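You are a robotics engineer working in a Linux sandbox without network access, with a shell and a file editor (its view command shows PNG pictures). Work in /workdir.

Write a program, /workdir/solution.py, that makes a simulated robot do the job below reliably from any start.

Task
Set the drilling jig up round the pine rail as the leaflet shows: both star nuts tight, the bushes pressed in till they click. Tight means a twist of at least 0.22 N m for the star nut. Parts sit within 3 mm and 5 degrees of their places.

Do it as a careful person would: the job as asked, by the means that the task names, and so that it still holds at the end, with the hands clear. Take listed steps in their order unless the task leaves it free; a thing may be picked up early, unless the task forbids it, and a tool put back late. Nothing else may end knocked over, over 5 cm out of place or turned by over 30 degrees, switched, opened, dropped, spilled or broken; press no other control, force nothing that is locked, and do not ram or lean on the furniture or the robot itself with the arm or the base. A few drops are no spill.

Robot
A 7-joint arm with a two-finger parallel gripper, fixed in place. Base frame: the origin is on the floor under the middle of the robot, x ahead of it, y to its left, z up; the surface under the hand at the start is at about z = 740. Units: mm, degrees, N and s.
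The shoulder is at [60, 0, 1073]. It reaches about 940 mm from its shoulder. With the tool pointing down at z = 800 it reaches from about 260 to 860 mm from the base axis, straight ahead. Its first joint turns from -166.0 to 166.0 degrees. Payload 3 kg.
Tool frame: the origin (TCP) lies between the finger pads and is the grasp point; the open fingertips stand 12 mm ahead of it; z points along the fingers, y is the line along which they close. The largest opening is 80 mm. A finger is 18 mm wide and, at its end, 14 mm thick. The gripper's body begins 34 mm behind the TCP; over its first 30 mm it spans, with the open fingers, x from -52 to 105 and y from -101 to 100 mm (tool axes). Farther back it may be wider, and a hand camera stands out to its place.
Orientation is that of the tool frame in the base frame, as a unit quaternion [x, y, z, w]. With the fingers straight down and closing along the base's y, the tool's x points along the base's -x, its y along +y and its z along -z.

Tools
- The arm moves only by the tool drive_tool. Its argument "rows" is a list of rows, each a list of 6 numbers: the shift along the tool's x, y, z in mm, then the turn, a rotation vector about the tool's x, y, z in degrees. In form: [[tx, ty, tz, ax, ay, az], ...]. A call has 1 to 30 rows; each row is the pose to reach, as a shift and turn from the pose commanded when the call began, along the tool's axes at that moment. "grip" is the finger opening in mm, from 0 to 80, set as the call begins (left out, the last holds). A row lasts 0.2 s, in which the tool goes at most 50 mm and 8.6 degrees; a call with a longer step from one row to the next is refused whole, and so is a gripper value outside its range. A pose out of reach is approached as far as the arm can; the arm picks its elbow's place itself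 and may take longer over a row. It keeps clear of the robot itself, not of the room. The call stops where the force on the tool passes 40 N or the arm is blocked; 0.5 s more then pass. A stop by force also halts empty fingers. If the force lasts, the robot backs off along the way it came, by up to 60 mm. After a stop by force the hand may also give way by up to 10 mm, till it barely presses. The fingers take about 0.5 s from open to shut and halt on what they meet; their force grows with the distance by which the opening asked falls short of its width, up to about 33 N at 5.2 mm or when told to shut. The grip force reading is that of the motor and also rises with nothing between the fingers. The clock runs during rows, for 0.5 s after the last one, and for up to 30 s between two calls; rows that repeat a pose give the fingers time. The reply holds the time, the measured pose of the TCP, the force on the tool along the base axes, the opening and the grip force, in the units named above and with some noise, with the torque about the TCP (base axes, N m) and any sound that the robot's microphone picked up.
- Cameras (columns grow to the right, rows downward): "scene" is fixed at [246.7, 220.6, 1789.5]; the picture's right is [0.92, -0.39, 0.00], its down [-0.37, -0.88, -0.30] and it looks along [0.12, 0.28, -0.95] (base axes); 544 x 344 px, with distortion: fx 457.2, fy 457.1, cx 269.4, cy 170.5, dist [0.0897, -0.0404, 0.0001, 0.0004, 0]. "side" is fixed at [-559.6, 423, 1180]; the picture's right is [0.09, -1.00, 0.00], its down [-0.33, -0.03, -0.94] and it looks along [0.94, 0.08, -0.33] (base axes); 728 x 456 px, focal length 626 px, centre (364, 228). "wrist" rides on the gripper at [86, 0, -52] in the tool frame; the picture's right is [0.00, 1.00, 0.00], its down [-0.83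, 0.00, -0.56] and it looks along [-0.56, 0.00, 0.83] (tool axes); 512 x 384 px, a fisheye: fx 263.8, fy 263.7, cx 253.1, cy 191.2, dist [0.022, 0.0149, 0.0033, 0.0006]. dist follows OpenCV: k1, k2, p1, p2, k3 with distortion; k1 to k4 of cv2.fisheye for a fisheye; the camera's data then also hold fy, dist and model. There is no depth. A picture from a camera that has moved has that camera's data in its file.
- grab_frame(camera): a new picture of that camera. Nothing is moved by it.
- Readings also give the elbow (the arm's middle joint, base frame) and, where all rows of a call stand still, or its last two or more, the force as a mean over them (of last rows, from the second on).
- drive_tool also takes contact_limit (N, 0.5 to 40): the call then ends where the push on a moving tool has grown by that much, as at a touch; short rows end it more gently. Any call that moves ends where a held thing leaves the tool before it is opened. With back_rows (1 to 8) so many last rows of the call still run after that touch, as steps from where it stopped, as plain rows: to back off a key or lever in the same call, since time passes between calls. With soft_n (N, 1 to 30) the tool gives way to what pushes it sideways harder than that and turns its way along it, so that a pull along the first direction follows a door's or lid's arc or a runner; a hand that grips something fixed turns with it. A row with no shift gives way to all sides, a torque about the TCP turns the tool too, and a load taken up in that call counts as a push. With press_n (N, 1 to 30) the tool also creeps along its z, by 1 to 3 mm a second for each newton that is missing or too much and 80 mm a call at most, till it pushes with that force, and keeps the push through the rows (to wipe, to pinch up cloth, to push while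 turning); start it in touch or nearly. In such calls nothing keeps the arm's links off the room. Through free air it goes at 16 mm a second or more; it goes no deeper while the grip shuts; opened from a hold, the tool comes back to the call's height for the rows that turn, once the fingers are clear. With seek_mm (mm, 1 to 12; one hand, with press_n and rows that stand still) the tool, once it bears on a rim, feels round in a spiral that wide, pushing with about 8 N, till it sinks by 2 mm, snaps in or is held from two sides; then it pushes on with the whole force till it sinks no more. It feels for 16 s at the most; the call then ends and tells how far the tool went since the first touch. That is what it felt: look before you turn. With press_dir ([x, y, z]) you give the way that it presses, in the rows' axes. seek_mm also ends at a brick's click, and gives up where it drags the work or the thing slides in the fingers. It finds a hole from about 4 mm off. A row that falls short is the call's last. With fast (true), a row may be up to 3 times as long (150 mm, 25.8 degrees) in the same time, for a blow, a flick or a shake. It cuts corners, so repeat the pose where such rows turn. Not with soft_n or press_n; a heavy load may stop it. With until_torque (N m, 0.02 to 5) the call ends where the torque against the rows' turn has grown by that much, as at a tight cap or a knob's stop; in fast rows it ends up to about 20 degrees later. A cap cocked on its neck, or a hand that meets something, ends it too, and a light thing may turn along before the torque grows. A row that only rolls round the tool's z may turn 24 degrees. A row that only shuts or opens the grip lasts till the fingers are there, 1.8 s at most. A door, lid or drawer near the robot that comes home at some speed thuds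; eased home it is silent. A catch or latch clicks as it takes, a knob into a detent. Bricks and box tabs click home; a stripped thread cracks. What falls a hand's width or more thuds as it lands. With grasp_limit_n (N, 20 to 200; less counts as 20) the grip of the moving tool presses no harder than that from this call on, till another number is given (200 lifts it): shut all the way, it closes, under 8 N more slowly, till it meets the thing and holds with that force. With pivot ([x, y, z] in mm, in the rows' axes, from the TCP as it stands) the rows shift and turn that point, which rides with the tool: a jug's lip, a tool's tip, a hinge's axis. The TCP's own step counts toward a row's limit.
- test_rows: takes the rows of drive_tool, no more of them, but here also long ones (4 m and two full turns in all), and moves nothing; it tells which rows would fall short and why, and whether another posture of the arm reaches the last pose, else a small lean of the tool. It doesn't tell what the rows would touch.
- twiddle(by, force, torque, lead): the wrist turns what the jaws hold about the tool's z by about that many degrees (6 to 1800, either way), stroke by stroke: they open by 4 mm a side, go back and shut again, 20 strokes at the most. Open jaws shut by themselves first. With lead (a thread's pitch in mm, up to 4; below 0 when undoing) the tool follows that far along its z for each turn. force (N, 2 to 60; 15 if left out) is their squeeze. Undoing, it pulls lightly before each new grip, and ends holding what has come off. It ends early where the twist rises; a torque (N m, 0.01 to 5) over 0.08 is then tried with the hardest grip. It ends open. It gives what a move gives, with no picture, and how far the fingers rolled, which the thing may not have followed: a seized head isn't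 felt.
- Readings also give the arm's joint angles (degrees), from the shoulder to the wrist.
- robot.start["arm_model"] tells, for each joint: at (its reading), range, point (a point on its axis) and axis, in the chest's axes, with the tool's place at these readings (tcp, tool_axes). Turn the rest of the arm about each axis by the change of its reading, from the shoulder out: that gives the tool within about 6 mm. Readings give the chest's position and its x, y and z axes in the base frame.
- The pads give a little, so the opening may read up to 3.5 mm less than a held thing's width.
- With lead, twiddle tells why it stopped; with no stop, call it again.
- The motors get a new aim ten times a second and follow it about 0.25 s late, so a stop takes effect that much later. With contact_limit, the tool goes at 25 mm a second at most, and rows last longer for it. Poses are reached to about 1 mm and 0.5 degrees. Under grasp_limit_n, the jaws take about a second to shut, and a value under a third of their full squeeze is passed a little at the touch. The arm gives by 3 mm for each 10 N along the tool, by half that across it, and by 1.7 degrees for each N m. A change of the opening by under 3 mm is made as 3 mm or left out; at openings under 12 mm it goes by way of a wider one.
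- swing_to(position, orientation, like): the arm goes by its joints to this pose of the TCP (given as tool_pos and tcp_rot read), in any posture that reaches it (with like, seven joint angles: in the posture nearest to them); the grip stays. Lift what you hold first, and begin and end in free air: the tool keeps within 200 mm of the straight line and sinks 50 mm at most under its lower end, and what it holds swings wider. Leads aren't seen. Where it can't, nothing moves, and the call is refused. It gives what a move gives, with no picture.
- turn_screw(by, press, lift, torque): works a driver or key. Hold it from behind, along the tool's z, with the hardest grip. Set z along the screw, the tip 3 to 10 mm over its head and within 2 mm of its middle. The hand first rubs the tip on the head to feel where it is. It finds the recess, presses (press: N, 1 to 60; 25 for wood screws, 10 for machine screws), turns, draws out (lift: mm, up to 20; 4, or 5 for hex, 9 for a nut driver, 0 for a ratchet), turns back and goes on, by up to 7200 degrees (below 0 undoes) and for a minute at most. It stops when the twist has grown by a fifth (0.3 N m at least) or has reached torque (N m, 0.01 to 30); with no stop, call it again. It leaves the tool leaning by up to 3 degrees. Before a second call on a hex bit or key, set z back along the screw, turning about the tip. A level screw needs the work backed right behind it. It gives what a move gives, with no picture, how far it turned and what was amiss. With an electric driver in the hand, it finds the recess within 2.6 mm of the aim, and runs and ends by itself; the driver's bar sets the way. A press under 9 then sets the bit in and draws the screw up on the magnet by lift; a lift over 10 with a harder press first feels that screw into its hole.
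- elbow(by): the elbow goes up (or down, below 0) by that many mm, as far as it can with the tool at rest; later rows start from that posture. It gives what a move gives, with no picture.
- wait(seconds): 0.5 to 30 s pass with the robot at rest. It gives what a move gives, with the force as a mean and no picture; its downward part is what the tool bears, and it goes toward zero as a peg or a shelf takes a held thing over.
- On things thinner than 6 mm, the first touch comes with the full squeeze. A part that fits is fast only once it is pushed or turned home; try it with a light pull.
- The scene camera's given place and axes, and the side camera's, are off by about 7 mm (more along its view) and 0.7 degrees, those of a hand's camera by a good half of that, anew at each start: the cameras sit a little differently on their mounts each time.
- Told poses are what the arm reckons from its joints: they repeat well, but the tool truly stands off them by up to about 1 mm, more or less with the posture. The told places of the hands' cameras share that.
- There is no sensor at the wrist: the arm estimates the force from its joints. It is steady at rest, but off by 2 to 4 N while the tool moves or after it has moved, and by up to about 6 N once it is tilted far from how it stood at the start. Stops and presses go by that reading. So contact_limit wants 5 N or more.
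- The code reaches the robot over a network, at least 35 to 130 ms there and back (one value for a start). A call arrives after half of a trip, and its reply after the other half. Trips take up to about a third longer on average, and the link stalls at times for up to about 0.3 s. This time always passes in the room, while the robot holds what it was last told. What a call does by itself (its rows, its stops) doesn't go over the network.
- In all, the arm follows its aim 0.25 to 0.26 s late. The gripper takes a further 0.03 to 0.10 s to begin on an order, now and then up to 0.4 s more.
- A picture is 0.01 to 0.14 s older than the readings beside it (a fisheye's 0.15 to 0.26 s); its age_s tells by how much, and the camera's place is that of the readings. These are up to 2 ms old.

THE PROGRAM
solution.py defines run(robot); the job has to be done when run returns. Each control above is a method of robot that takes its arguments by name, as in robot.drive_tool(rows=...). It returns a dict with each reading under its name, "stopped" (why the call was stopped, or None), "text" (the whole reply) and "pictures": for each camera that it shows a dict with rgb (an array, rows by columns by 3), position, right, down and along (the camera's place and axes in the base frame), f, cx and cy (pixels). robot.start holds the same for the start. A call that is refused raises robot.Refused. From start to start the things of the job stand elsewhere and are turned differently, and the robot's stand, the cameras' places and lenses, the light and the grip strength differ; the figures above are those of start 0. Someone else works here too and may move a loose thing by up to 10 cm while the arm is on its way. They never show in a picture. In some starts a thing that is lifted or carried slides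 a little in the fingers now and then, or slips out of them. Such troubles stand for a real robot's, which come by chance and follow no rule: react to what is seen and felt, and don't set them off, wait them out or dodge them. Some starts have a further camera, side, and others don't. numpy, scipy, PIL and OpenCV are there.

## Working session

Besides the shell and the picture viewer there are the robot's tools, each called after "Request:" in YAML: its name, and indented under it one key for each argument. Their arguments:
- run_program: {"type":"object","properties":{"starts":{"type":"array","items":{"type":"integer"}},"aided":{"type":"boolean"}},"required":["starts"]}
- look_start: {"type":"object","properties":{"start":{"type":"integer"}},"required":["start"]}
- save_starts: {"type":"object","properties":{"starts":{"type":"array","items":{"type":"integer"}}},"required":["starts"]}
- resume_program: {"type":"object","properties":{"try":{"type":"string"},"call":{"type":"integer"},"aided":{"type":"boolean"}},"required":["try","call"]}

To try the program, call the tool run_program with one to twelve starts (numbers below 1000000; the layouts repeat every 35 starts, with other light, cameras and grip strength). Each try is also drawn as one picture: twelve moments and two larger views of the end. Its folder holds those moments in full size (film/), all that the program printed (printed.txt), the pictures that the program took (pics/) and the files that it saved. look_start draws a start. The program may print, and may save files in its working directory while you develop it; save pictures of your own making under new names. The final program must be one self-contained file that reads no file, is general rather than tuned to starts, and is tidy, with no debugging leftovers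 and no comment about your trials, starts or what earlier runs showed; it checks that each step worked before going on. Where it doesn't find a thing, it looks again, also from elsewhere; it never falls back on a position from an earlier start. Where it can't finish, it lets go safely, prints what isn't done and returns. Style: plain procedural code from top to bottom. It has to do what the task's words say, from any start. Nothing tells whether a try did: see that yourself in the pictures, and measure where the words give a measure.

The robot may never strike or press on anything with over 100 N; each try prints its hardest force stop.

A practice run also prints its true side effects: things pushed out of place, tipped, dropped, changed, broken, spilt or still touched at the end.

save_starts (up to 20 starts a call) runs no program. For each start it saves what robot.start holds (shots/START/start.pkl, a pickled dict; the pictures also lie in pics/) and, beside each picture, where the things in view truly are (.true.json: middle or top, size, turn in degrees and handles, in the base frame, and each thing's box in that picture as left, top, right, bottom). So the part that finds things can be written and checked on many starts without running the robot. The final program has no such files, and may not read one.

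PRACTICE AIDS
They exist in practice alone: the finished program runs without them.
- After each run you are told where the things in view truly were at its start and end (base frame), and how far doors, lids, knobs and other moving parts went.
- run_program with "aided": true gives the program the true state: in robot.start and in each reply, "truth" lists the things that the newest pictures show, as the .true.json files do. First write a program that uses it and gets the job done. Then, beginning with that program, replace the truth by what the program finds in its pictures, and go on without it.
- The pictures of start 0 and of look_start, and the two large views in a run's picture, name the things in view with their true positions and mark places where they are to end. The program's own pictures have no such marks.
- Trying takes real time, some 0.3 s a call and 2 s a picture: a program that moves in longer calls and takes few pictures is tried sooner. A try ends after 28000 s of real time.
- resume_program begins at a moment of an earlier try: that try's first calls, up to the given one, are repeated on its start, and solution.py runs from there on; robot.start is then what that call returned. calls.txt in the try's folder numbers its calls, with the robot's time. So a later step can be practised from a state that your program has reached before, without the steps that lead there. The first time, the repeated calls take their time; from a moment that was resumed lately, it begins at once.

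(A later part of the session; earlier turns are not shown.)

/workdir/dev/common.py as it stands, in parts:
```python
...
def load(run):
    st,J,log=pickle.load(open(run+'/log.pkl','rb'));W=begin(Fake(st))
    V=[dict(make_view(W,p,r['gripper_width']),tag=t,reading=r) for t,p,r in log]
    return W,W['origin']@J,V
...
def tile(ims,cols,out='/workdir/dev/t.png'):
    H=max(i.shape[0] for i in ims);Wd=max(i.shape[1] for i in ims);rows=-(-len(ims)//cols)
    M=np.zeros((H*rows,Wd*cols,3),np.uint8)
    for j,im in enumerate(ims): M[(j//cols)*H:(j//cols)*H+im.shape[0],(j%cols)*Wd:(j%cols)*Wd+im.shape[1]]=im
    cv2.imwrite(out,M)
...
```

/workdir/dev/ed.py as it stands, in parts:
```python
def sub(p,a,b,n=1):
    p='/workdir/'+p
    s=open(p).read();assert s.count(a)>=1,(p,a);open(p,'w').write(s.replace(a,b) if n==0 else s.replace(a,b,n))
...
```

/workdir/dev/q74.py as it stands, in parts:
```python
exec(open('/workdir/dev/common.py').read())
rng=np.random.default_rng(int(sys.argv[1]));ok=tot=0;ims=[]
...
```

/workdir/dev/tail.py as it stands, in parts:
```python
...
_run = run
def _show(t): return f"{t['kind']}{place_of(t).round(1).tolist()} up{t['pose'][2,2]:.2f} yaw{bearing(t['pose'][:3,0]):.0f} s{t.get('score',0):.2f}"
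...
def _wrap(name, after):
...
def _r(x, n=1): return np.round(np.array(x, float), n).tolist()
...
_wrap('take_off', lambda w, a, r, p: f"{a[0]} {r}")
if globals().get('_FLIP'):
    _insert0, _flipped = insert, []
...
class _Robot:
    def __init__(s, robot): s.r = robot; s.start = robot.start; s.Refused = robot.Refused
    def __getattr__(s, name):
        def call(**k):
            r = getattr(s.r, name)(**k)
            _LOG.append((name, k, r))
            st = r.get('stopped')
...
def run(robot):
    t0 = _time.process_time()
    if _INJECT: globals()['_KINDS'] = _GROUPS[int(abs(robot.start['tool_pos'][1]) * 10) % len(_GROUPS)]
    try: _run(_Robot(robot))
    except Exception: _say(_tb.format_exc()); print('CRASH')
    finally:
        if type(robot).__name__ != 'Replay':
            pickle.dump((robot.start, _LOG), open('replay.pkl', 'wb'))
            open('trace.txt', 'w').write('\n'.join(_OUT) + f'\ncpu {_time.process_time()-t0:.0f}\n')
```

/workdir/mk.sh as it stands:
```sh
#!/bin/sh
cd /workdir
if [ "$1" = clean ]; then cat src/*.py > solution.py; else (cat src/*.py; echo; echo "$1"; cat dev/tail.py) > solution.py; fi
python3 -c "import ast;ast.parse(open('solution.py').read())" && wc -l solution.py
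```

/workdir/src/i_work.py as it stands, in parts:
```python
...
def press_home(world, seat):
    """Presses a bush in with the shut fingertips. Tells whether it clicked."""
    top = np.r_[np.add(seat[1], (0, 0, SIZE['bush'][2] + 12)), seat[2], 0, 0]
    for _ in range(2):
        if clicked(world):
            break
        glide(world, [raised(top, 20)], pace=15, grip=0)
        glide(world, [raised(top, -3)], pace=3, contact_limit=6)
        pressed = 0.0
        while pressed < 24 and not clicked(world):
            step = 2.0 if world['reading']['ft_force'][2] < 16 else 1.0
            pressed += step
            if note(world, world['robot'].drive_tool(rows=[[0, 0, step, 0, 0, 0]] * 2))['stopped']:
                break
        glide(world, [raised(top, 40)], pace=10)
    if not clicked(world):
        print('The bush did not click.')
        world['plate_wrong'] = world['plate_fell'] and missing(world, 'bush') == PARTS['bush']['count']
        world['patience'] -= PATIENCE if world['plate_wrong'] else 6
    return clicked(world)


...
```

Request:
run_program:
  starts: [204]

```text
start 204: the program ran to its end; ended at 930 s after 373 calls; force stops 0; side effects: none; picture: runs/052_start204/film.png
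truly, at the start (base frame, mm): rest pad middle [349.0, 692.0, 746.0], turned 79.0 degrees; rest pad middle [399.0, 745.0, 746.0], turned -141.0 degrees; round locating stop middle [731.0, 184.0, 753.0], turned 116.0 degrees; round locating stop middle [857.0, 351.0, 753.0], turned 178.0 degrees; round locating stop middle [324.0, 795.0, 753.0], turned 10.0 degrees; pine rail blank middle [220.0, 496.0, 750.0], turned 92.0 degrees; spacer sleeve middle [360.0, 404.0, 756.0], turned 128.0 degrees; spacer sleeve middle [438.0, 694.0, 756.0], turned -35.0 degrees; drill plate middle [601.0, 537.0, 759.0], turned -45.0 degrees; drill bush middle [430.0, 401.0, 751.0], turned 12.0 degrees; drill bush middle [465.0, 344.0, 751.0], turned 167.0 degrees; star nut middle [422.0, 283.0, 754.0], turned -145.0 degrees; star nut middle [761.0, 365.0, 754.0], turned 28.0 degrees
truly, at the end (base frame, mm): rest pad middle [471.0, 494.0, 762.0], turned -45.0 degrees; rest pad middle [558.0, 407.0, 762.0], turned 135.0 degrees; round locating stop middle [498.0, 521.0, 769.0], turned 118.0 degrees; round locating stop middle [487.0, 424.0, 769.0], turned -176.0 degrees; round locating stop middle [585.0, 434.0, 769.0], turned 11.0 degrees; pine rail blank middle [515.0, 451.0, 778.0], turned 135.0 degrees; spacer sleeve middle [434.0, 531.0, 772.0], turned 128.0 degrees; spacer sleeve middle [594.0, 371.0, 772.0], turned -125.0 degrees; drill plate middle [514.0, 451.0, 793.0], turned -45.0 degrees; drill bush middle [563.0, 401.0, 801.0], turned -94.0 degrees; drill bush middle [464.0, 500.0, 801.0], turned -102.0 degrees; star nut middle [434.0, 530.0, 812.0], turned 125.0 degrees; star nut middle [594.0, 371.0, 812.0], turned 7.0 degrees; jig leaflet middle [741.0, 681.0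, 873.0], turned -44.0 degrees
The jig is set up.
```

```bash
cd /workdir && cat runs/052_start204/trace.txt | cut -c1-220 | head -40; cat runs/052_start204/printed.txt; grep -n "" runs/051_start204/printed.txt; head -c 1500 runs/051_start204/calls.txt
```

```text
[31 44s] calibrate: share 0.93 mount [90.7, -2.0, -56.1] z0 739.9
[31 44s] find_leaflet: [-1.0, 229.0] 1
[31 44s] take_stock: True stop[-376.0, 111.0, 13.5] up1.00 yaw0 s0.98; rail[-241.7, -175.5, 10.0] up1.00 yaw137 s1.01; stop[314.2, 170.4, 13.5] up1.00 yaw0 s1.00; stop[341.3, -36.3, 13.5] up1.00 yaw0 s0.96; nut[232.5, 11
[37 66s] measure_hold: True d[-0.7, -0.2, -0.2] turn[-0.1, 0.1, -0.1] open 24.8
[38 68s] pick_up: pad[-290.3, 54.4, 6.0] up1.00 yaw-147 s0.96 -> [-287.0, 55.8, 17.0, -146.0, 0.0, 0.0] direct=True m7 cost 4
[41 76s] measure_hold: True d[0.1, -0.1, -0.2] turn[-0.0, -0.1, 0.0] open 24.8
[45 80s] measure_hold: True d[0.1, 0.0, 0.0] turn[0.0, 0.2, -0.0] open 24.8
[47 84s] insert: True off [0.4, 1.2, 3.4, 0.2, 0.1, 0.1]
[51 89s] seated: pad True [0.5, 0.3, 0.6] tilt 0.2
[57 100s] measure_hold: False d[0.0, 0.0, 0.0] turn[0.0, 0.0, 0.0] open 25.2
[58 102s] pick_up: pad[-288.7, 128.9, 6.0] up1.00 yaw174 s1.02 -> [-289.0, 128.6, 17.0, -186.5, 20.0, 0.0] direct=False m7 cost 122
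[62 112s] put_down: [-240.1, -19.6, 76.6, -249.0, 20.0, -0.1]
[68 120s] measure_hold: True d[-0.3, -0.1, -0.5] turn[0.1, 0.5, -0.0] open 25.2
[69 122s] pick_up: pad[-240.1, -19.4, 5.6] up1.00 yaw111 s0.70 -> [-240.1, -19.6, 16.6, -248.8, 0.0, -0.1] direct=True m7 cost 2
[72 129s] measure_hold: True d[0.3, -0.0, -0.3] turn[0.0, -0.2, -0.1] open 25.2
[76 133s] measure_hold: True d[0.1, -0.0, 0.0] turn[0.0, 0.3, -0.0] open 25.2
[80 136s] measure_hold: True d[0.1, 0.0, -0.1] turn[0.0, 0.0, 0.0] open 25.2
[84 141s] measure_hold: True d[0.0, 0.0, 0.0] turn[0.1, 0.0, -0.0] open 25.2
[88 144s] measure_hold: True d[-0.0, -0.0, -0.1] turn[0.0, -0.1, 0.0] open 25.2
[92 149s] measure_hold: True d[0.1, -0.0, -0.0] turn[-0.0, 0.1, 0.0] open 25.2
[96 152s] measure_hold: True d[-0.0, 0.0, 0.0] turn[0.0, -0.1, 0.0] open 25.2
[98 155s] insert: True off [0.4, -0.1, 5.7, 0.0, 0.2, 0.1]
[102 160s] seated: pad True [0.4, -0.0, 0.3] tilt 0.5
[109 172s] measure_hold: True d[-0.9, -0.1, 0.1] turn[0.1, 0.5, 0.0] open 29.2
[110 173s] pick_up: stop[341.3, -36.3, 13.5] up1.00 yaw0 s0.96 -> [341.4, -37.4, 21.0, 90.1, 0.0, 0.0] direct=True m7 cost 0
[113 181s] measure_hold: True d[0.0, 0.0, -0.0] turn[0.0, 0.3, -0.0] open 29.2
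[115 185s] insert: True off [0.3, 1.0, 0.4, 360.0, -0.1, 0.1]
[119 189s] seated: stop True [0.5, 0.1, 0.1] tilt 0.8
[125 200s] measure_hold: True d[-1.6, -0.1, 0.1] turn[0.0, -0.3, -0.0] open 28.9
[126 201s] pick_up: stop[-379.5, 110.9, 13.5] up1.00 yaw0 s1.00 -> [-377.0, 110.6, 21.0, 90.0, 20.0, 0.0] direct=False m7 cost 121
[130 211s] put_down: [-279.6, -39.8, 80.6, -245.2, 19.7, 0.5]
[136 219s] measure_hold: True d[-1.3, -0.1, 0.3] turn[0.1, 0.9, 0.0] open 28.9
[137 221s] pick_up: stop[-280.8, -38.6, 14.0] up1.00 yaw115 s0.70 -> [-279.1, -39.1, 21.5, 114.5, 0.0, 0.0] direct=True m7 cost 2
[139 228s] measure_hold: True d[-0.0, 0.0, 0.0] turn[0.1, 0.2, -0.0] open 28.9
[142]   drive_tool stopped in row 2: it sank and bears again, or is held from two sides; the commanded pose i 
[142 234s] insert: True off [0.3, 0.4, 0.1, -0.0, -0.1, -0.0]
[146 238s] seated: stop True [0.0, -0.2, -0.5] tilt 0.8
[152 248s] measure_hold: True d[-0.3, 0.0, 0.0] turn[0.0, -0.2, -0.0] open 28.9
[153 250s] pick_up: stop[312.8, 172.1, 13.5] up1.00 yaw0 s1.00 -> [314.2, 170.3, 21.0, 75.0, 30.0, 0.0] direct=False m7 cost 125
[157 260s] put_down: [259.9, -60.6, 79.8, 65.4, 29.8, -0.0]
The jig is set up.
1:Not done: pad, stop, stop, stop, sleeve, sleeve, rail, plate, nut, nut, bush, bush.
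1 3.4 s drive_tool
2 3.4 s grab_frame
3 4.8 s drive_tool
4 7.6 s drive_tool
5 7.7 s grab_frame
6 10.2 s drive_tool
7 11.1 s elbow
8 11.1 s grab_frame
9 13.9 s drive_tool
10 14.8 s elbow
11 14.8 s grab_frame
12 17.6 s drive_tool
13 18.4 s elbow
14 18.5 s grab_frame
15 21.0 s drive_tool
16 21.1 s grab_frame
17 23.6 s drive_tool
18 23.7 s grab_frame
19 25.6 s drive_tool
20 25.7 s grab_frame
21 29.1 s drive_tool
22 29.1 s grab_frame
23 33.3 s drive_tool
24 34.3 s elbow
25 34.4 s grab_frame
26 38.6 s drive_tool
27 39.6 s elbow
28 39.7 s grab_frame
29 43.0 s drive_tool
30 44.4 s elbow
31 44.4 s grab_frame
32 63.1 s drive_tool
33 63.1 s grab_frame
34 65.2 s drive_tool
35 67.9 s drive_tool
36 69.5 s drive_tool
37 69.5 s grab_frame
38 71.2 s drive_tool
39 78.0 s drive_tool
40 79.6 s drive_tool
41 79.6 s grab_frame
42 81.0 s drive_tool
43 82.7 s drive_tool
44 84.1 s drive_tool
45 86.0 s drive_tool
46 88.0 s drive_tool
47 88.1 s grab_frame
48 93.3 s drive_tool
49 93.4 s grab_frame
50 98.2 s drive_tool
51 99.6 s elbow
52 99.7 s grab_frame
53 112.1 s drive_tool
54 112.1 s grab_frame
55 116.0 s drive_tool
56 116.9 s elbow
57 116.9 s grab_frame
58 127.7 s drive_tool
59 127.7 s grab_frame
60 131.7 s drive_tool
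61 132.5 s elbow
62 132.6 s grab_frame
63 143.2 s drive_tool
64 143.3 s grab_frame
65 147.3 s drive_tool
66 148.2 s elbow
67 148.2 s grab_frame
68 157.6 s drive_tool
```

```bash
cd /workdir && cat src/e_move.py src/g_survey.py; wc -l runs/051_start204/calls.txt; ls runs/051_start204
```

```text
# ---------------------------------------------------------------- the arm

STRETCHED = 33.0  # the least bend of the elbow that is planned with


def hand_pose(stance):
    """The tool's pose for a stance: x, y, z, the camera's heading, the fingers' lean that way, and their roll."""
    return pose(stance[:3], (0, 0, stance[3])) @ pose(turn=(stance[5], 0, 0)) @ pose(turn=(0, 180 - stance[4], 0))


def stance_of(tool):
    heading, roll = bearing(tool[:3, 1]) - 90, elevation(tool[:3, 1])
    along = (pose(turn=(-roll, 0, 0)) @ pose(turn=(0, 0, -heading)) @ tool)[:3, 2]
    return np.r_[tool[:3, 3], heading, np.degrees(np.arctan2(along[0], -along[2])), roll]


def raised(stance, rise):
    return stance + np.array([0, 0, rise, 0, 0, 0])


def here(world):
    return stance_of(world['tool'])


def azimuth(world, place):
    return bearing(np.asarray(place)[:2] - world['shoulder'][:2])


def outreach(world, place):
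    return np.linalg.norm(np.asarray(place)[..., :2] - world['shoulder'][:2], axis=-1)


def twist(world, stance):
    """The heading counted from the arm's direction, in the turn that the last joint can make."""
    return wrap(stance[3] - azimuth(world, stance) - 45) + 45


def arm_chain(world, angles):
    """The tool's pose, and the points and axes of the joints, at these joint angles."""
    model, frame, points, axes = world['arm'], world['chest'], [], []
    for point, axis, change in zip(model['point'], model['axis'], np.asarray(angles) - model['at']):
        points.append(carry(frame, point))
        axes.append(frame[:3, :3] @ axis)
        link = pose(turn=np.multiply(axis, change))
        link[:3, 3] = point - link[:3, :3] @ point
        frame = frame @ link
    tool = pose(model['tcp'])
    tool[:3, :3] = np.transpose(model['tool_axes'])
    return frame @ tool, np.array(points), np.array(axes)


def posture(world, stance):
    """Joint angles that reach a stance with the elbow up and room to spare, or None."""
    goal = hand_pose(stance)
    aside = np.radians(twist(world, stance))
    angles = np.array([azimuth(world, stance), 35, 0, 100, 0, 45 - stance[4] * np.cos(aside), -np.degrees(aside)])
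    free = [0, 1, 3, 4, 5, 6]
    for count in range(25):
        tool, points, axes = arm_chain(world, angles)
        miss = np.r_[goal[:3, 3] - tool[:3, 3], 300 * cv2.Rodrigues(goal[:3, :3] @ tool[:3, :3].T)[0].ravel()]
        if np.linalg.norm(miss) < 0.5:
            low, high = np.transpose(world['arm']['range'])
            inside = np.all(angles > low + 5) and np.all(angles < high - 5) and abs(angles[4]) < 110
            return angles if inside else None
        if count > 7 and angles[3] == STRETCHED:
            return None
        slopes = np.c_[np.cross(axes, tool[:3, 3] - points), 300 * axes][free].T
        step = np.degrees(np.linalg.solve(slopes.T @ slopes + 30 * np.eye(6), slopes.T @ miss))
        angles[free] += step * min(1, 20 / np.abs(step).max())
        angles[3] = max(angles[3], STRETCHED)
    return None


def note(world, reply):
    """Keeps a reply's readings."""
    tool = pose(reply['tool_pos'])
    tool[:3, :3] = Rotation.from_quat(reply['tcp_rot']).as_matrix()
    world.update(reading=reply, tool=world['origin'] @ tool, opening=reply['gripper_width'])
    world['heard'] += ' ' + str(reply.get('heard', ''))
    return reply


def drive(world, poses, **options):
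    """One call of the arm through these poses of the tool."""
    back = inverse(world['tool'])
    rows = [[round(float(value), 3) for value in np.r_[(back @ goal)[:3, 3], turn_of(back @ goal)]] for goal in poses]
    return note(world, world['robot'].drive_tool(rows=rows, **options))


def stand(world, rows=2, **options):
    return drive(world, [world['tool']] * rows, **options)


def leg(world, start, end, pace):
    """The stances on a straight line to an end, a row apart."""
    change = end - start
    change[3] = wrap(azimuth(world, end) - azimuth(world, start)) + twist(world, end) - twist(world, start)
    count = int(max(np.linalg.norm(change[:3]) / pace, np.abs(change[3:]).sum() / 7)) + 1
    return [start + change * (k + 1) / count for k in range(count)]


def gap(world, goal):
    """How far the tool stands from a pose, a degree counting as a millimetre."""
    miss = inverse(world['tool']) @ goal
    return max(np.linalg.norm(miss[:3, 3]), np.linalg.norm(turn_of(miss)))


def glide(world, stances, pace=35, ease=True, **options):
    """Moves through stances on straight lines, easing into each or only the last. Tells whether the tool got there."""
    path = [here(world)]
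    for stance in stances:
        path += leg(world, path[-1], stance, pace)
        if ease or stance is stances[-1]:
            path.insert(-1, 0.7 * path[-1] + 0.3 * path[-2])
    path = path[1:] + path[-1:]
    for first in range(0, len(path), 30):
        poses = [hand_pose(stance) for stance in path[first:first + 30]]
        if drive(world, poses, **options)['stopped'] or gap(world, poses[-1]) > 20:
            return False
    return gap(world, poses[-1]) < 4


def tidy_elbow(world, most=15):
    """Brings the elbow back over the line from shoulder to wrist, where it has wandered off to a side."""
    wrist = arm_chain(world, world['reading']['joint angles'])[1][5] - world['shoulder']
    elbow = carry(world['origin'], world['reading']['elbow']) - world['shoulder']
    side = unit(np.cross(wrist, [0, 0, 1]))
    if abs(np.degrees(np.arctan2(elbow @ side, elbow @ unit(np.cross(side, wrist))))) > most:
        note(world, world['robot'].elbow(by=150))


def look(world):
    """A settled picture of the hand camera."""
    picture = world['robot'].grab_frame(camera='wrist')['pictures']['wrist']
    return make_view(world, picture, world['opening'])


def rebase(world, frame, views=()):
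    """Makes a pose the frame that everything is reckoned in from now on."""
    for keeper, key in [(world, 'origin'), (world, 'chest'), (world, 'tool')] + [(view, 'tool') for view in views]:
        keeper[key] = inverse(frame) @ keeper[key]
    world['shoulder'] = carry(world['chest'], world['arm']['point'][1])


def begin(robot):
    """What the program knows of the robot and the room, filled in as it goes."""
    start = robot.start
    picture = start['pictures']['wrist']
    world = {'robot': robot, 'arm': {key: np.array(value, float) for key, value in start['arm_model'].items()},
             'origin': np.eye(4), 'chest': pose(start['chest position']), 'heard': '',
             'lens': {key: picture[key] for key in ('f', 'fy', 'cx', 'cy', 'dist')},
             'fixed': [], 'fitted': [], 'loose': [], 'held': None, 'dropped': set(), 'recent': [], 'felt': [],
             'plate_fell': False, 'plate_wrong': False}
    world['chest'][:3, :3] = np.transpose(start['chest axes'])
    world['rays'] = pixel_rays(world['lens'], picture['rgb'].shape)
    note(world, start)
    world['mount'] = world['told_mount'] = inverse(world['tool']) @ told_camera(picture)
    rebase(world, pose((0, 0, TABLE_HEIGHT)))
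    return world


# ---------------------------------------------------------------- finding the jig, the leaflet and the parts

SURVEY = [(-290, -200), (-290, 30), (0, 30), (280, 30), (280, -200), (0, -200)]
CLOSE_UPS = [((0, -120, 180), 90, 0), ((-110, 0, 180), 10, 0), ((0, -20, 210), 90, -28),
             ((110, 0, 180), 170, 0), ((30, 110, 180), 250, 0)]
FINGER_PADS = [slab(0, s * 44.9, 18, 9, -5.8, 8.8) for s in SIDES]  # as they show at the widest opening
WORK_HALF_LENGTH = 510.0  # things farther than this from the jig's middle may belong to another job


def camera_stance(world, place, heading, lean):
    """The stance that puts the camera at a place."""
    stance = np.array([0, 0, 0, heading, lean, 0.0])
    stance[:3] = place - carry(hand_pose(stance), world['mount'][:3, 3])
    return stance


def look_from(world, place, heading, leans):
    """A view from high up, looking as steeply down as the arm can."""
    stances = [camera_stance(world, place, heading, lean) for lean in leans]
    glide(world, [next((stance for stance in stances if posture(world, stance) is not None), stances[-1])], grip=80)
    tidy_elbow(world)
    return look(world)


def find_base(world):
    """Looks round the table for the jig's base, first where the room's camera aims, and reckons from it."""
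    scene = carry(world['origin'], [world['robot'].start['pictures']['scene'][key] for key in ('position', 'along')])
    aim = on_level(scene[0], scene[0] + scene[1] - world['origin'][:3, 3], 0)
    first = float(np.clip(azimuth(world, aim), -100, 100))
    for direction in [d for d in first + np.array([0, -25, 25, 60, 100, -60, -100, -140, 140]) if abs(d) < 150]:
        ahead = bearing(world['chest'][:3, 0])
        now = wrap(azimuth(world, here(world)) - ahead)
        arc = np.radians(ahead + np.linspace(now, direction, 2 + int(abs(direction - now) / 40))[1:])
        glide(world, [np.r_[world['shoulder'][:2] + 430 * np.array([np.cos(a), np.sin(a)]), 340, np.degrees(a), -15, 0]
                      for a in arc], grip=80)
        tidy_elbow(world)
        rebase(world, pose((*world['shoulder'][:2], 0), (0, 0, ahead + direction - 90)) @ pose((0, 580, 0)))
        view = look(world)
        colours, shown = from_above(world, view, log_colours(view))
        world['table'] = np.median(colours[shown & np.all(np.abs(GROUND) < (330, 200), axis=2)], axis=0)
        grey, shown = from_above(world, view, colour_masks(world, view)['grey'], DECK)
        score, frame = best_rectangle(shown * (2.0 * grey - 1), 300, 130, range(-88, 90, 3))
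        if score > 0.65:
            rebase(world, frame)
            return True
    return False


def place_camera(world, fingers):
    """Finds where the camera sits on the hand, from where the open fingers show."""
    fits = []
    for start in itertools.product(range(-15, 16, 3), repeat=3):
        sight = (fingers, FINGER_PADS, lambda numbers: pose(-numbers - start), [])
        numbers, share = fit_edges(world, [sight], [4, 4, 4], [4, 3, 2])
        fits.append((share, numbers + start))
    world['mount'] = pose(best_of(fits)) @ world['mount']


def calibrate(world, far, near):
    """Fits the base's pose and the camera's mount to views from all round. Tells how well they then agree."""
    image = np.median([view['image'] for view in far + near], axis=0).astype(np.float32)
    fingers = dict(far[0], image=image, tool=np.eye(4), grain=0.08 * np.median(image))
    place_camera(world, fingers)

    def remount(numbers):
        return inverse(pose(numbers[:3], numbers[3:6]))

    def base_from(tool):
        return lambda numbers: tool @ remount(numbers) @ inverse(tool) @ pose(numbers[6:9], (0, 0, numbers[9]))
    for views, shape, play, reaches in ((far, BASE[:1], (0.01, 0.01), [14, 10, 7, 5, 3]),
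                                        (far + near, BASE[:1], (0.1, 0.5), [12, 8, 5, 3, 2]),
                                        (near, BASE, (3, 0.5), [3, 3, 2, 2, 2, 2])):
        sights = [(view, shape, base_from(view['tool']), hand_cover(view)) for view in views]
        sights += [(fingers, FINGER_PADS, remount, [])] * 8 * (shape is BASE)
        spread = np.r_[np.repeat(play, 3), 8, 8, 3, 2]
        numbers, _ = fit_edges(world, sights, spread, reaches, 2 if shape is BASE else 4)
        world['mount'] = inverse(remount(numbers)) @ world['mount']
        rebase(world, pose(numbers[6:9], (0, 0, numbers[9])), far + near)
    return fit_edges(world, [(view, BASE, lambda _: np.eye(4), hand_cover(view)) for view in near], [1], [2])[1]


def table_edge(profile, steps):
    """The first place, going out along a profile of tints, where the table gives way to the floor."""
    profile = median_filter(np.maximum(profile, -0.005), 41, mode='nearest')
    rise = profile[4:] - profile[:-4]
    found = np.nonzero((rise > 0.025) & (np.abs(steps[2:-2]) > 200))[0]
    return steps[2 + found[0] + rise[found[0]:found[0] + 5].argmax()] if len(found) else steps[-1]


def chart_table(world, views):
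    """Takes the table's colour, and maps its top, where that is bare, and where the jig's parts may lie."""
    x, y = GROUND[..., 0], GROUND[..., 1]
    around = (np.abs(x) < 400) & (np.abs(y + 50) < 220) & ((np.abs(x) > 200) | (y < -100))
    layers = [from_above(world, view, log_colours(view)) for view in views]
    world['table'] = np.median(np.vstack([colours[shown & around] for colours, shown in layers]), axis=0)
    tint = np.min([np.where(shown, (colours - world['table']) @ COOL, 1) for colours, shown in layers], axis=0)
    across = np.median(tint[(y[:, 0] > -280) & (y[:, 0] < -80)], axis=0)
    along = np.median(tint[:, np.abs(x[0]) < 400], axis=1)
    left, right = (table_edge(across[s * x[0] > 0][::s], x[0][s * x[0] > 0][::s]) for s in SIDES)
    front = table_edge(along[y[:, 0] < 0][::-1], y[:, 0][y[:, 0] < 0][::-1])
    world['top'] = ((x > left + 8) & (x < right - 8) & (y > front + 8)).astype(np.uint8)
    bare = np.zeros_like(world['top'])
    for view in views:
        mask, shown = from_above(world, view, cv2.erode(colour_masks(world, view)['table'], disc(1)))
        bare |= mask & shown
    world['bare'] = cv2.morphologyEx(bare, cv2.MORPH_CLOSE, disc(1))
    world['ours'] = world['top'] & ((np.abs(x) < WORK_HALF_LENGTH) | (cv2.erode(world['bare'], disc(5)) > 0))


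def find_leaflet(world, views):
    """The leaflet's pose, from the table that it hides and the edges of its paper."""
    behind = world['top'] * (GROUND[..., 1] > 160) * (GROUND[..., 1] < 400)
    foot = best_rectangle((1 - 2.0 * world['bare']) * behind, LEAFLET_WIDTH, 80, range(-24, 25, 2))[1]
    papers = []
    for view in views:
        cool = np.clip((log_colours(view) - world['table']) @ COOL, -0.01, 0.08)
        papers.append(dict(view, image=np.dstack([600 * cool] * 3).astype(np.float32), grain=3))
    fits = []
    for aside in (0, -24, 24):
        def placing(numbers):
            turned = foot @ pose((aside + numbers[0], numbers[1] - 38, 0), (0, 0, numbers[2]))
            return turned @ pose(turn=(-LEAFLET_LEAN, 0, 0))
        sights = [(view, LEAFLET_FACE, placing, hand_cover(view)) for view in papers]
        numbers, share = fit_edges(world, sights, [15, 8, 3], [12, 8, 5, 3, 2, 2], 5)
        fits.append((share, placing(numbers)))
    return best_of(fits)


def survey(world):
    """Views of the whole table round the jig."""
    glide(world, [np.r_[here(world)[:2], max(here(world)[2], 250), here(world)[3:]]])
    return [look_from(world, (x, y, 330), 90, (-22, -12, 0, 10)) for x, y in SURVEY]


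def take_stock(world):
    """Measures the jig, the camera's mount, the leaflet and the loose parts. Tells whether that worked."""
    world['mount'] = world['told_mount']
    if not find_base(world):
        return False
    far = survey(world)
    near = [look_from(world, place, heading, (lean, 0)) for place, heading, lean in CLOSE_UPS]
    if calibrate(world, far, near) < 0.75:
        return False
    chart_table(world, far)
    world['fixed'] = [(BASE[:1], np.eye(4), 'deck'), (BASE[1:] + TABS, np.eye(4), 'grey'),
                      (RACKS, np.eye(4), 'table'), (LEAFLET, find_leaflet(world, far), 'print')]
    for view in far + near:
        take_in(world, view)
    return True

68 runs/051_start204/calls.txt
calls.txt
film
film.png
pics
printed.txt
solution.py
```

Request:
resume_program:
  try: "051_start204"
  call: 67

```text
start 204: the program ran to its end; ended at 149 s after 1 calls; force stops 0; side effects: none; picture: runs/053_start204/film.png
truly, at the start (base frame, mm): rest pad middle [349.0, 692.0, 746.0], turned 79.0 degrees; rest pad middle [399.0, 745.0, 746.0], turned -141.0 degrees; round locating stop middle [731.0, 184.0, 753.0], turned 116.0 degrees; round locating stop middle [857.0, 351.0, 753.0], turned 178.0 degrees; round locating stop middle [324.0, 795.0, 753.0], turned 10.0 degrees; pine rail blank middle [220.0, 496.0, 750.0], turned 92.0 degrees; spacer sleeve middle [360.0, 404.0, 756.0], turned 128.0 degrees; spacer sleeve middle [438.0, 694.0, 756.0], turned -35.0 degrees; drill plate middle [601.0, 537.0, 759.0], turned -45.0 degrees; drill bush middle [430.0, 401.0, 751.0], turned 12.0 degrees; drill bush middle [465.0, 344.0, 751.0], turned 167.0 degrees; star nut middle [422.0, 283.0, 754.0], turned -145.0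 degrees; star nut middle [761.0, 365.0, 754.0], turned 28.0 degrees
truly, at the end (base frame, mm): rest pad middle [470.0, 494.0, 762.0], turned -45.0 degrees; rest pad middle [452.0, 830.0, 746.0], turned -151.0 degrees; round locating stop middle [731.0, 184.0, 753.0], turned 116.0 degrees; round locating stop middle [857.0, 351.0, 753.0], turned 178.0 degrees; round locating stop middle [324.0, 795.0, 753.0], turned 10.0 degrees; pine rail blank middle [220.0, 496.0, 750.0], turned 92.0 degrees; spacer sleeve middle [360.0, 404.0, 756.0], turned 128.0 degrees; spacer sleeve middle [438.0, 694.0, 756.0], turned -35.0 degrees; drill plate middle [601.0, 537.0, 759.0], turned -45.0 degrees; drill bush middle [430.0, 401.0, 751.0], turned 12.0 degrees; drill bush middle [465.0, 344.0, 751.0], turned 167.0 degrees; star nut middle [422.0, 283.0, 754.0], turned -145.0 degrees; star nut middle [761.0, 365.0, 754.0], turned 28.0 degrees; lock ring middle [183.0, 873.0, 748.0], turned -45.0 degrees; jig leaflet middle [741.0, 681.0, 873.0], turned -44.0 degrees; thumb nut middle [115.0, 815.0, 747.0], turned -45.0 degrees
The work was broken off: 'scene'
Not done: pad, pad, stop, stop, stop, sleeve, sleeve, rail, plate, nut, nut, bush, bush.
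```

```bash
cd /workdir && cat dev/ed.py && python3 - <<'E'
exec(open('dev/ed.py').read())
sub('dev/tail.py',"def __init__(s, robot): s.r = robot; s.start = robot.start; s.Refused = robot.Refused\n",
"""def __init__(s, robot):
        s.r = robot; s.start = dict(robot.start); s.Refused = robot.Refused
        if 'scene' not in s.start.get('pictures', {}):
            s.start['pictures'] = {c: robot.grab_frame(camera=c)['pictures'][c] for c in ('scene', 'wrist')}
""")
sub('dev/tail.py',"pickle.dump((robot.start, _LOG)","pickle.dump((_r0.start, _LOG)")
sub('dev/tail.py',"    try: _run(_Robot(robot))","    _r0 = _Robot(robot)\n    try: _run(_r0)")
sub('dev/tail.py',"if globals().get('_FLIP'):","""_wrap('take_plate', lambda w, a, r, p: f"{r} " + (f"{_r(w['held']['pose'][:3,3])}" if w['held'] else ''))
_wrap('plan_rake', lambda w, a, r, p: _show(a[0]) + (' None' if r is None else f" {_r(r[0])} .. {_r(r[-1])}"))
_wrap('rake_in', lambda w, a, r, p: f"{r} " + '; '.join(_show(t) for t in w['loose'] if t['kind'] == a[0]))
if globals().get('_FLIP'):""")
E
./mk.sh
```

```text
def sub(p,a,b,n=1):
    p='/workdir/'+p
    s=open(p).read();assert s.count(a)>=1,(p,a);open(p,'w').write(s.replace(a,b) if n==0 else s.replace(a,b,n))
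def cut(p,a,b,new):
    p='/workdir/'+p
    s=open(p).read();i=s.index(a);j=s.index(b,i) if b else len(s);open(p,'w').write(s[:i]+new+s[j:])
2095 solution.py
```

Request:
resume_program:
  try: "051_start204"
  call: 67

```text
start 204: the program ran to its end; ended at 1171 s after 401 calls; force stops 0; side effects: none; picture: runs/054_start204/film.png
truly, at the start (base frame, mm): rest pad middle [349.0, 692.0, 746.0], turned 79.0 degrees; rest pad middle [399.0, 745.0, 746.0], turned -141.0 degrees; round locating stop middle [731.0, 184.0, 753.0], turned 116.0 degrees; round locating stop middle [857.0, 351.0, 753.0], turned 178.0 degrees; round locating stop middle [324.0, 795.0, 753.0], turned 10.0 degrees; pine rail blank middle [220.0, 496.0, 750.0], turned 92.0 degrees; spacer sleeve middle [360.0, 404.0, 756.0], turned 128.0 degrees; spacer sleeve middle [438.0, 694.0, 756.0], turned -35.0 degrees; drill plate middle [601.0, 537.0, 759.0], turned -45.0 degrees; drill bush middle [430.0, 401.0, 751.0], turned 12.0 degrees; drill bush middle [465.0, 344.0, 751.0], turned 167.0 degrees; star nut middle [422.0, 283.0, 754.0], turned -145.0 degrees; star nut middle [761.0, 365.0, 754.0], turned 28.0 degrees
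truly, at the end (base frame, mm): rest pad middle [470.0, 494.0, 762.0], turned -45.0 degrees; rest pad middle [558.0, 407.0, 762.0], turned 135.0 degrees; round locating stop middle [498.0, 521.0, 769.0], turned 118.0 degrees; round locating stop middle [487.0, 424.0, 769.0], turned -168.0 degrees; round locating stop middle [585.0, 434.0, 769.0], turned 11.0 degrees; pine rail blank middle [514.0, 451.0, 778.0], turned 135.0 degrees; spacer sleeve middle [434.0, 530.0, 772.0], turned 128.0 degrees; spacer sleeve middle [594.0, 371.0, 772.0], turned -59.0 degrees; drill plate middle [514.0, 451.0, 793.0], turned -45.0 degrees; drill bush middle [563.0, 401.0, 801.0], turned -94.0 degrees; drill bush middle [464.0, 500.0, 801.0], turned -103.0 degrees; star nut middle [434.0, 530.0, 812.0], turned 126.0 degrees; star nut middle [594.0, 371.0, 812.0], turned 6.0 degrees; jig leaflet middle [748.0, 672.0, 873.0], turned -42.0 degrees
The pad lies out of reach and is swept in with the plate.
The jig is set up.
```

```bash
cd /workdir && cat runs/054_start204/trace.txt | cut -c1-260 | grep -v measure_hold | head -50; ls runs/054_start204/film runs/054_start204/pics | head -80
```

```text
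[30 192s] calibrate: share 0.95 mount [90.9, -1.4, -56.1] z0 739.9
[30 192s] find_leaflet: [-2.0, 229.0] 1
[30 192s] take_stock: True stop[-378.6, 107.8, 13.5] up1.00 yaw0 s1.00; rail[-239.5, -176.0, 10.0] up1.00 yaw137 s1.00; stop[312.0, 173.3, 13.5] up1.00 yaw0 s0.98; stop[343.1, -33.7, 13.5] up1.00 yaw0 s0.99; nut[235.0, 114.7, 14.0] up1.00 yaw14 s0.96; pad[-313
[39 222s] pick_up: pad[-62.5, 0.0, 22.0] up1.00 yaw90 s0.98 -> [-61.7, 6.8, 33.0, 89.9, -38.0, 0.0] direct=False m2 cost 158
[43 233s] put_down: [-219.5, -40.1, 76.5, -250.0, -38.4, -0.2]
[50 244s] pick_up: pad[-217.7, -46.2, 6.0] up1.00 yaw110 s0.70 -> [-223.2, -48.2, 17.0, -249.9, 0.0, 0.0] direct=True m7 cost 2
[54 252s] insert: True off [-0.0, -0.1, 4.9, 0.1, 0.5, -0.0]
[58 257s] seated: pad True [0.4, -0.2, 0.3] tilt 0.2
[58 257s] make_room: False
[58 257s] slide_free: False [-61.4, -0.3, 92.6, -269.8, -0.0, -0.1]
[62 270s] search: pad[-313.0, 223.0, 6.0] up1.00 yaw164 s0.97
[62 270s] make_room: False
[62 270s] slide_free: False [-289.4, 129.0, 289.9, 89.6, 10.0, -0.1]
[66 283s] search: pad[-313.0, 222.1, 6.0] up1.00 yaw165 s0.97
[66 283s] make_room: False
[66 283s] slide_free: False [-292.8, 128.7, 290.4, -269.8, 9.9, -0.1]
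[70 296s] search: pad[-313.0, 222.5, 6.0] up1.00 yaw164 s0.98
[70 296s] make_room: False
[70 296s] slide_free: False [-290.5, 129.1, 289.4, 89.8, 9.7, -0.3]
[74 309s] search: pad[-313.0, 223.1, 6.0] up1.00 yaw164 s0.99
[81 322s] pick_up: plate[0.0, 123.2, 19.0] up1.00 yaw-180 s1.03 -> [59.9, 123.3, 27.5, -180.1, 0.0, 0.0] direct=True m7 cost 21
[81 322s] take_plate: True [-60.1, -0.1, 14.5]
[81 322s] plan_rake: pad[-313.0, 223.1, 6.0] up1.00 yaw164 s0.99 [-316.6, 64.1, 17.2, 108.0, 0.0, 0.0] .. [-316.6, 64.1, 17.2, 70.0, 0.0, 0.0]
[90 350s] put_down: [-360.1, -179.7, 74.6, -231.7, 0.9, -0.0]
[90 350s] rake_in: True 
[94 357s] search: pad[-220.7, 211.5, 6.0] up1.00 yaw161 s0.99
[101 368s] pick_up: sleeve[-226.1, 117.2, 16.0] up1.00 yaw0 s0.96 -> [-226.1, 117.0, 27.0, 135.0, 0.0, 0.0] direct=True m7 cost 0
[105 378s] put_down: [-240.3, -19.7, 86.6, -249.0, -0.4, 0.4]
[105 378s] make_room: True
[112 392s] pick_up: pad[-221.1, 210.3, 6.0] up1.00 yaw159 s1.00 -> [-223.1, 203.7, 17.0, -109.7, -45.0, 0.0] direct=False m7 cost 145
[117 404s] put_down: [-320.1, 19.8, 77.2, -64.1, -45.0, -0.1]
[124 417s] pick_up: pad[-323.1, 26.4, 5.4] up1.00 yaw-154 s0.70 -> [-323.9, 26.5, 16.4, -154.2, 0.0, 0.8] direct=True m7 cost 3
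[130 432s] insert: True off [-0.1, 0.3, 4.6, -0.1, -0.0, 0.0]
[134 437s] seated: pad True [-0.1, 0.1, 0.5] tilt 0.1
[141 449s] pick_up: stop[343.1, -33.7, 13.5] up1.00 yaw0 s0.99 -> [341.9, -33.9, 21.0, 90.0, 0.0, 0.0] direct=True m7 cost 0
[146 460s] insert: True off [-0.1, 0.3, 0.2, -0.2, 0.2, -0.1]
[150 465s] seated: stop True [0.1, -0.0, -0.4] tilt 0.9
[157 477s] pick_up: stop[-377.6, 107.7, 13.5] up1.00 yaw0 s1.01 -> [-377.8, 106.8, 21.0, 90.1, 20.0, 0.0] direct=False m7 cost 119
[161 487s] put_down: [-319.7, -39.6, 79.9, -241.8, 20.0, 0.1]
[168 497s] pick_up: stop[-319.8, -39.3, 13.9] up1.00 yaw118 s0.70 -> [-319.7, -39.8, 21.4, 117.7, 0.0, 0.0] direct=True m7 cost 2
[173 508s] insert: True off [-0.2, 0.8, 0.3, 359.8, 0.1, -0.0]
[177 513s] seated: stop True [0.1, 0.1, -0.2] tilt 0.5
[184 524s] pick_up: stop[312.6, 175.3, 13.5] up1.00 yaw0 s1.00 -> [312.0, 173.7, 21.0, 75.0, 30.0, 0.0] direct=False m7 cost 125
[188 534s] put_down: [280.0, -60.0, 81.2, 64.1, 29.5, 0.2]
[195 544s] pick_up: stop[280.5, -60.0, 13.9] up1.00 yaw64 s0.70 -> [281.6, -60.8, 21.4, 64.0, 0.0, 0.0] direct=True m7 cost 2
[199 554s] insert: True off [-0.0, 0.8, 0.4, -360.0, 0.0, 0.1]
[203 558s] seated: stop True [-0.1, 0.1, 0.5] tilt 0.3
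[210 568s] pick_up: sleeve[-74.1, -142.6, 16.0] up1.00 yaw0 s0.92 -> [-75.2, -141.7, 27.0, 90.0, 0.0, 0.0] direct=True m7 cost 2
[214 578s] insert: True off [0.0, 0.3, 0.5, -359.9, -0.0, -0.1]
[218 582s] seated: sleeve True [0.4, -0.2, 1.1] tilt 0.5
runs/054_start204/film:
00_148s.png
01_165s.png
02_212s.png
03_255s.png
04_309s.png
05_367s.png
06_456s.png
07_537s.png
08_633s.png
09_817s.png
10_1027s.png
11_1171s.png

runs/054_start204/pics:
084_wrist.json
084_wrist.png
085_scene.json
085_scene.png
086_wrist.json
086_wrist.png
088_wrist.json
088_wrist.png
092_wrist.json
092_wrist.png
094_wrist.json
094_wrist.png
097_wrist.json
097_wrist.png
101_wrist.json
101_wrist.png
103_wrist.json
103_wrist.png
105_wrist.json
105_wrist.png
107_wrist.json
107_wrist.png
111_wrist.json
111_wrist.png
113_wrist.json
113_wrist.png
117_wrist.json
117_wrist.png
120_wrist.json
120_wrist.png
125_wrist.json
125_wrist.png
129_wrist.json
129_wrist.png
137_wrist.json
137_wrist.png
142_wrist.json
142_wrist.png
145_wrist.json
145_wrist.png
152_wrist.json
152_wrist.png
154_wrist.json
154_wrist.png
157_wrist.json
157_wrist.png
159_wrist.json
159_wrist.png
161_wrist.json
161_wrist.png
164_wrist.json
164_wrist.png
166_wrist.json
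166_wrist.png
168_wrist.json
168_wrist.png
171_wrist.json
171_wrist.png
173_wrist.json
173_wrist.png
177_wrist.json
177_wrist.png
184_wrist.json
184_wrist.png
191_wrist.json
```

View /workdir/runs/054_start204/film.png

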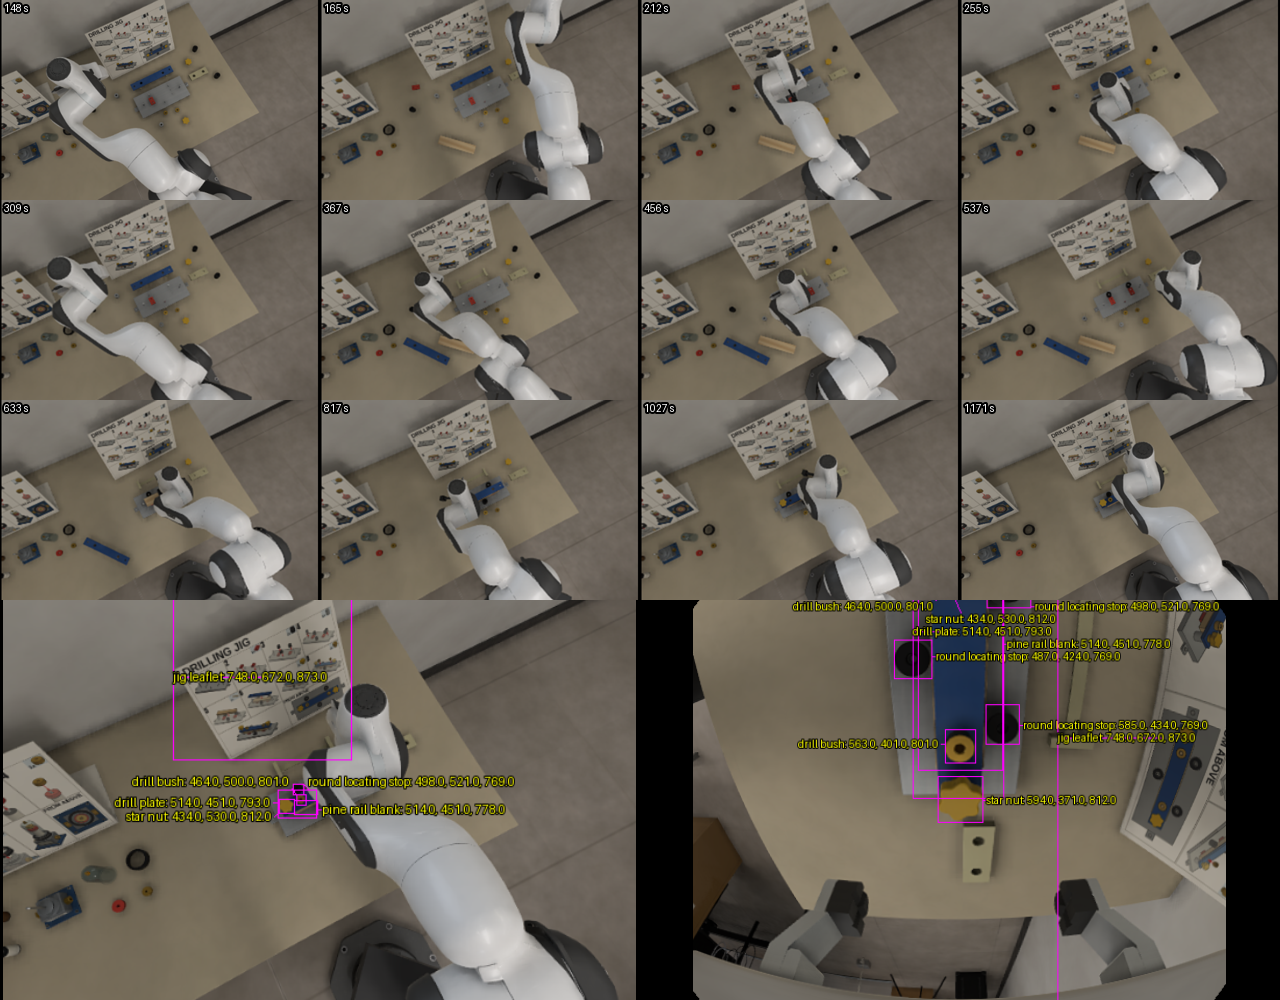

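```bash
cd /workdir && cat dev/common.py | head -30; grep -n "LEAFLET" src/c_parts.py; grep -n "'plate'\|'pad'" src/c_parts.py; python3 - <<'E'
exec(open('/workdir/dev/common.py').read())
s,log=pickle.load(open('runs/054_start204/replay.pkl','rb'))
ims=[]
for i,(n,k,r) in enumerate(log):
    if 72<=i<=135 and n=='grab_frame':
        im=r['pictures']['wrist']['rgb'][...,::-1].copy(); cv2.putText(im,str(i+1),(10,30),0,1,(0,0,255),2); ims.append(im)
    if 80<=i<=90 or 106<=i<=113: print(i+1,n,{a:b for a,b in k.items() if a!='rows'},r.get('ft_force'),r.get('stopped'))
tile(ims[:12],4,'/workdir/dev/t0.png')
E
```

```text
import glob,pickle,sys,time,json
exec(''.join(open(f).read() for f in sorted(glob.glob('/workdir/src/*.py'))))
KN={'rest pad':'pad','round locating stop':'stop','pine rail blank':'rail','spacer sleeve':'sleeve','drill plate':'plate','drill bush':'bush','star nut':'nut'}
class Fake:
    def __init__(s,st): s.start=st
def load(run):
    st,J,log=pickle.load(open(run+'/log.pkl','rb'));W=begin(Fake(st))
    V=[dict(make_view(W,p,r['gripper_width']),tag=t,reading=r) for t,p,r in log]
    return W,W['origin']@J,V
def truth(s):
    th={}
    for c in ('scene','wrist','side'):
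        try:
            for t in json.load(open(f'/workdir/shots/{s%35}/pics/000_{c}.true.json'))['things']: th[(t['name'],tuple(t['centre']))]=t
        except FileNotFoundError: pass
    return list(th.values())
def draw(W,view,items,c=None,half=40,z=6,covers=()):
    u=project(W['lens'],carry(inverse(camera_of(W,view)),c)).astype(int) if c is not None else np.array([256,192])
    hw,hh=(half,half) if c is not None else (256,192)
    im=cv2.getRectSubPix(view['image'],(2*hw+1,2*hh+1),(float(u[0]),float(u[1])))
    g=np.percentile(view['image'],98)
    im=cv2.resize((255*(np.clip(im[:,:,::-1]/g/1.1,0,1))**.75).astype(np.uint8),None,fx=z,fy=z,interpolation=cv2.INTER_CUBIC)
    for sh,F in items:
        X,px,n,o=seen_edges(W,view,sh,F,hand_cover(view) if covers==() else covers,1.5)
        for q,oo in zip(px,o): cv2.circle(im,tuple(((q-u+[hw+.5,hh+.5])*z).astype(int)),1 if z>3 else 0,(0,0,255) if oo else (0,255,0),-1)
    return im
def tile(ims,cols,out='/workdir/dev/t.png'):
    H=max(i.shape[0] for i in ims);Wd=max(i.shape[1] for i in ims);rows=-(-len(ims)//cols)
    M=np.zeros((H*rows,Wd*cols,3),np.uint8)
    for j,im in enumerate(ims): M[(j//cols)*H:(j//cols)*H+im.shape[0],(j%cols)*Wd:(j%cols)*Wd+im.shape[1]]=im
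18:LEAFLET_WIDTH, LEAFLET_LEAN = 420.0, 26.5
19:LEAFLET_FACE = [slab(0, 0.5, LEAFLET_WIDTH, 1, 0, 297)]
20:LEAFLET = [slab(0, 77, LEAFLET_WIDTH + 12, 150, 0, 300)]
26:    'pad': dict(shape=[slab(0, 0, 41.8, 25.8, 0, 12)] + [hole(s * 12, 0, 3.4, 0, 12) for s in SIDES],
34:    'plate': dict(shape=[slab(0, 0, 259.8, 39.8, 0, 10)] + [hole(s * STUD_X, 0, 4.4, 0, 10) for s in SIDES]
44:LONG = ('rail', 'plate')
81 drive_tool {} [-1.0, -2.4, -5.0] None
82 drive_tool {} [0.3, -1.7, -0.2] None
83 drive_tool {'contact_limit': 6} [0.3, -0.4, -1.3] None
84 drive_tool {'contact_limit': 15} [0.5, 0.0, -2.8] None
85 drive_tool {} [0.8, -0.1, -3.8] None
86 grab_frame {'camera': 'wrist'} None None
87 drive_tool {} [0.1, -0.4, -2.0] None
88 drive_tool {'contact_limit': 6} [1.1, -2.0, -2.2] stopped in row 11: the force on the tool changed by as much as was asked; the commanded pose now lies on the row's line, as far along as the tool got
89 drive_tool {'grip': 56.0} [0.4, -0.9, -0.3] None
90 drive_tool {} [0.5, -0.8, -1.8] None
91 drive_tool {'grip': 80} [-1.7, -0.7, -1.1] None
107 grab_frame {'camera': 'wrist'} None None
108 drive_tool {'grip': 60} [0.5, -2.0, 1.0] None
109 drive_tool {'contact_limit': 8} [0.1, -0.3, -1.1] None
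110 drive_tool {'grip': 0} [0.0, -0.4, -1.0] None
111 grab_frame {'camera': 'wrist'} None None
112 drive_tool {} [-0.1, -1.1, -2.3] None
113 drive_tool {} [2.1, -1.6, 0.3] None
114 elbow {'by': 150} [0.1, -1.2, -0.8] None
```

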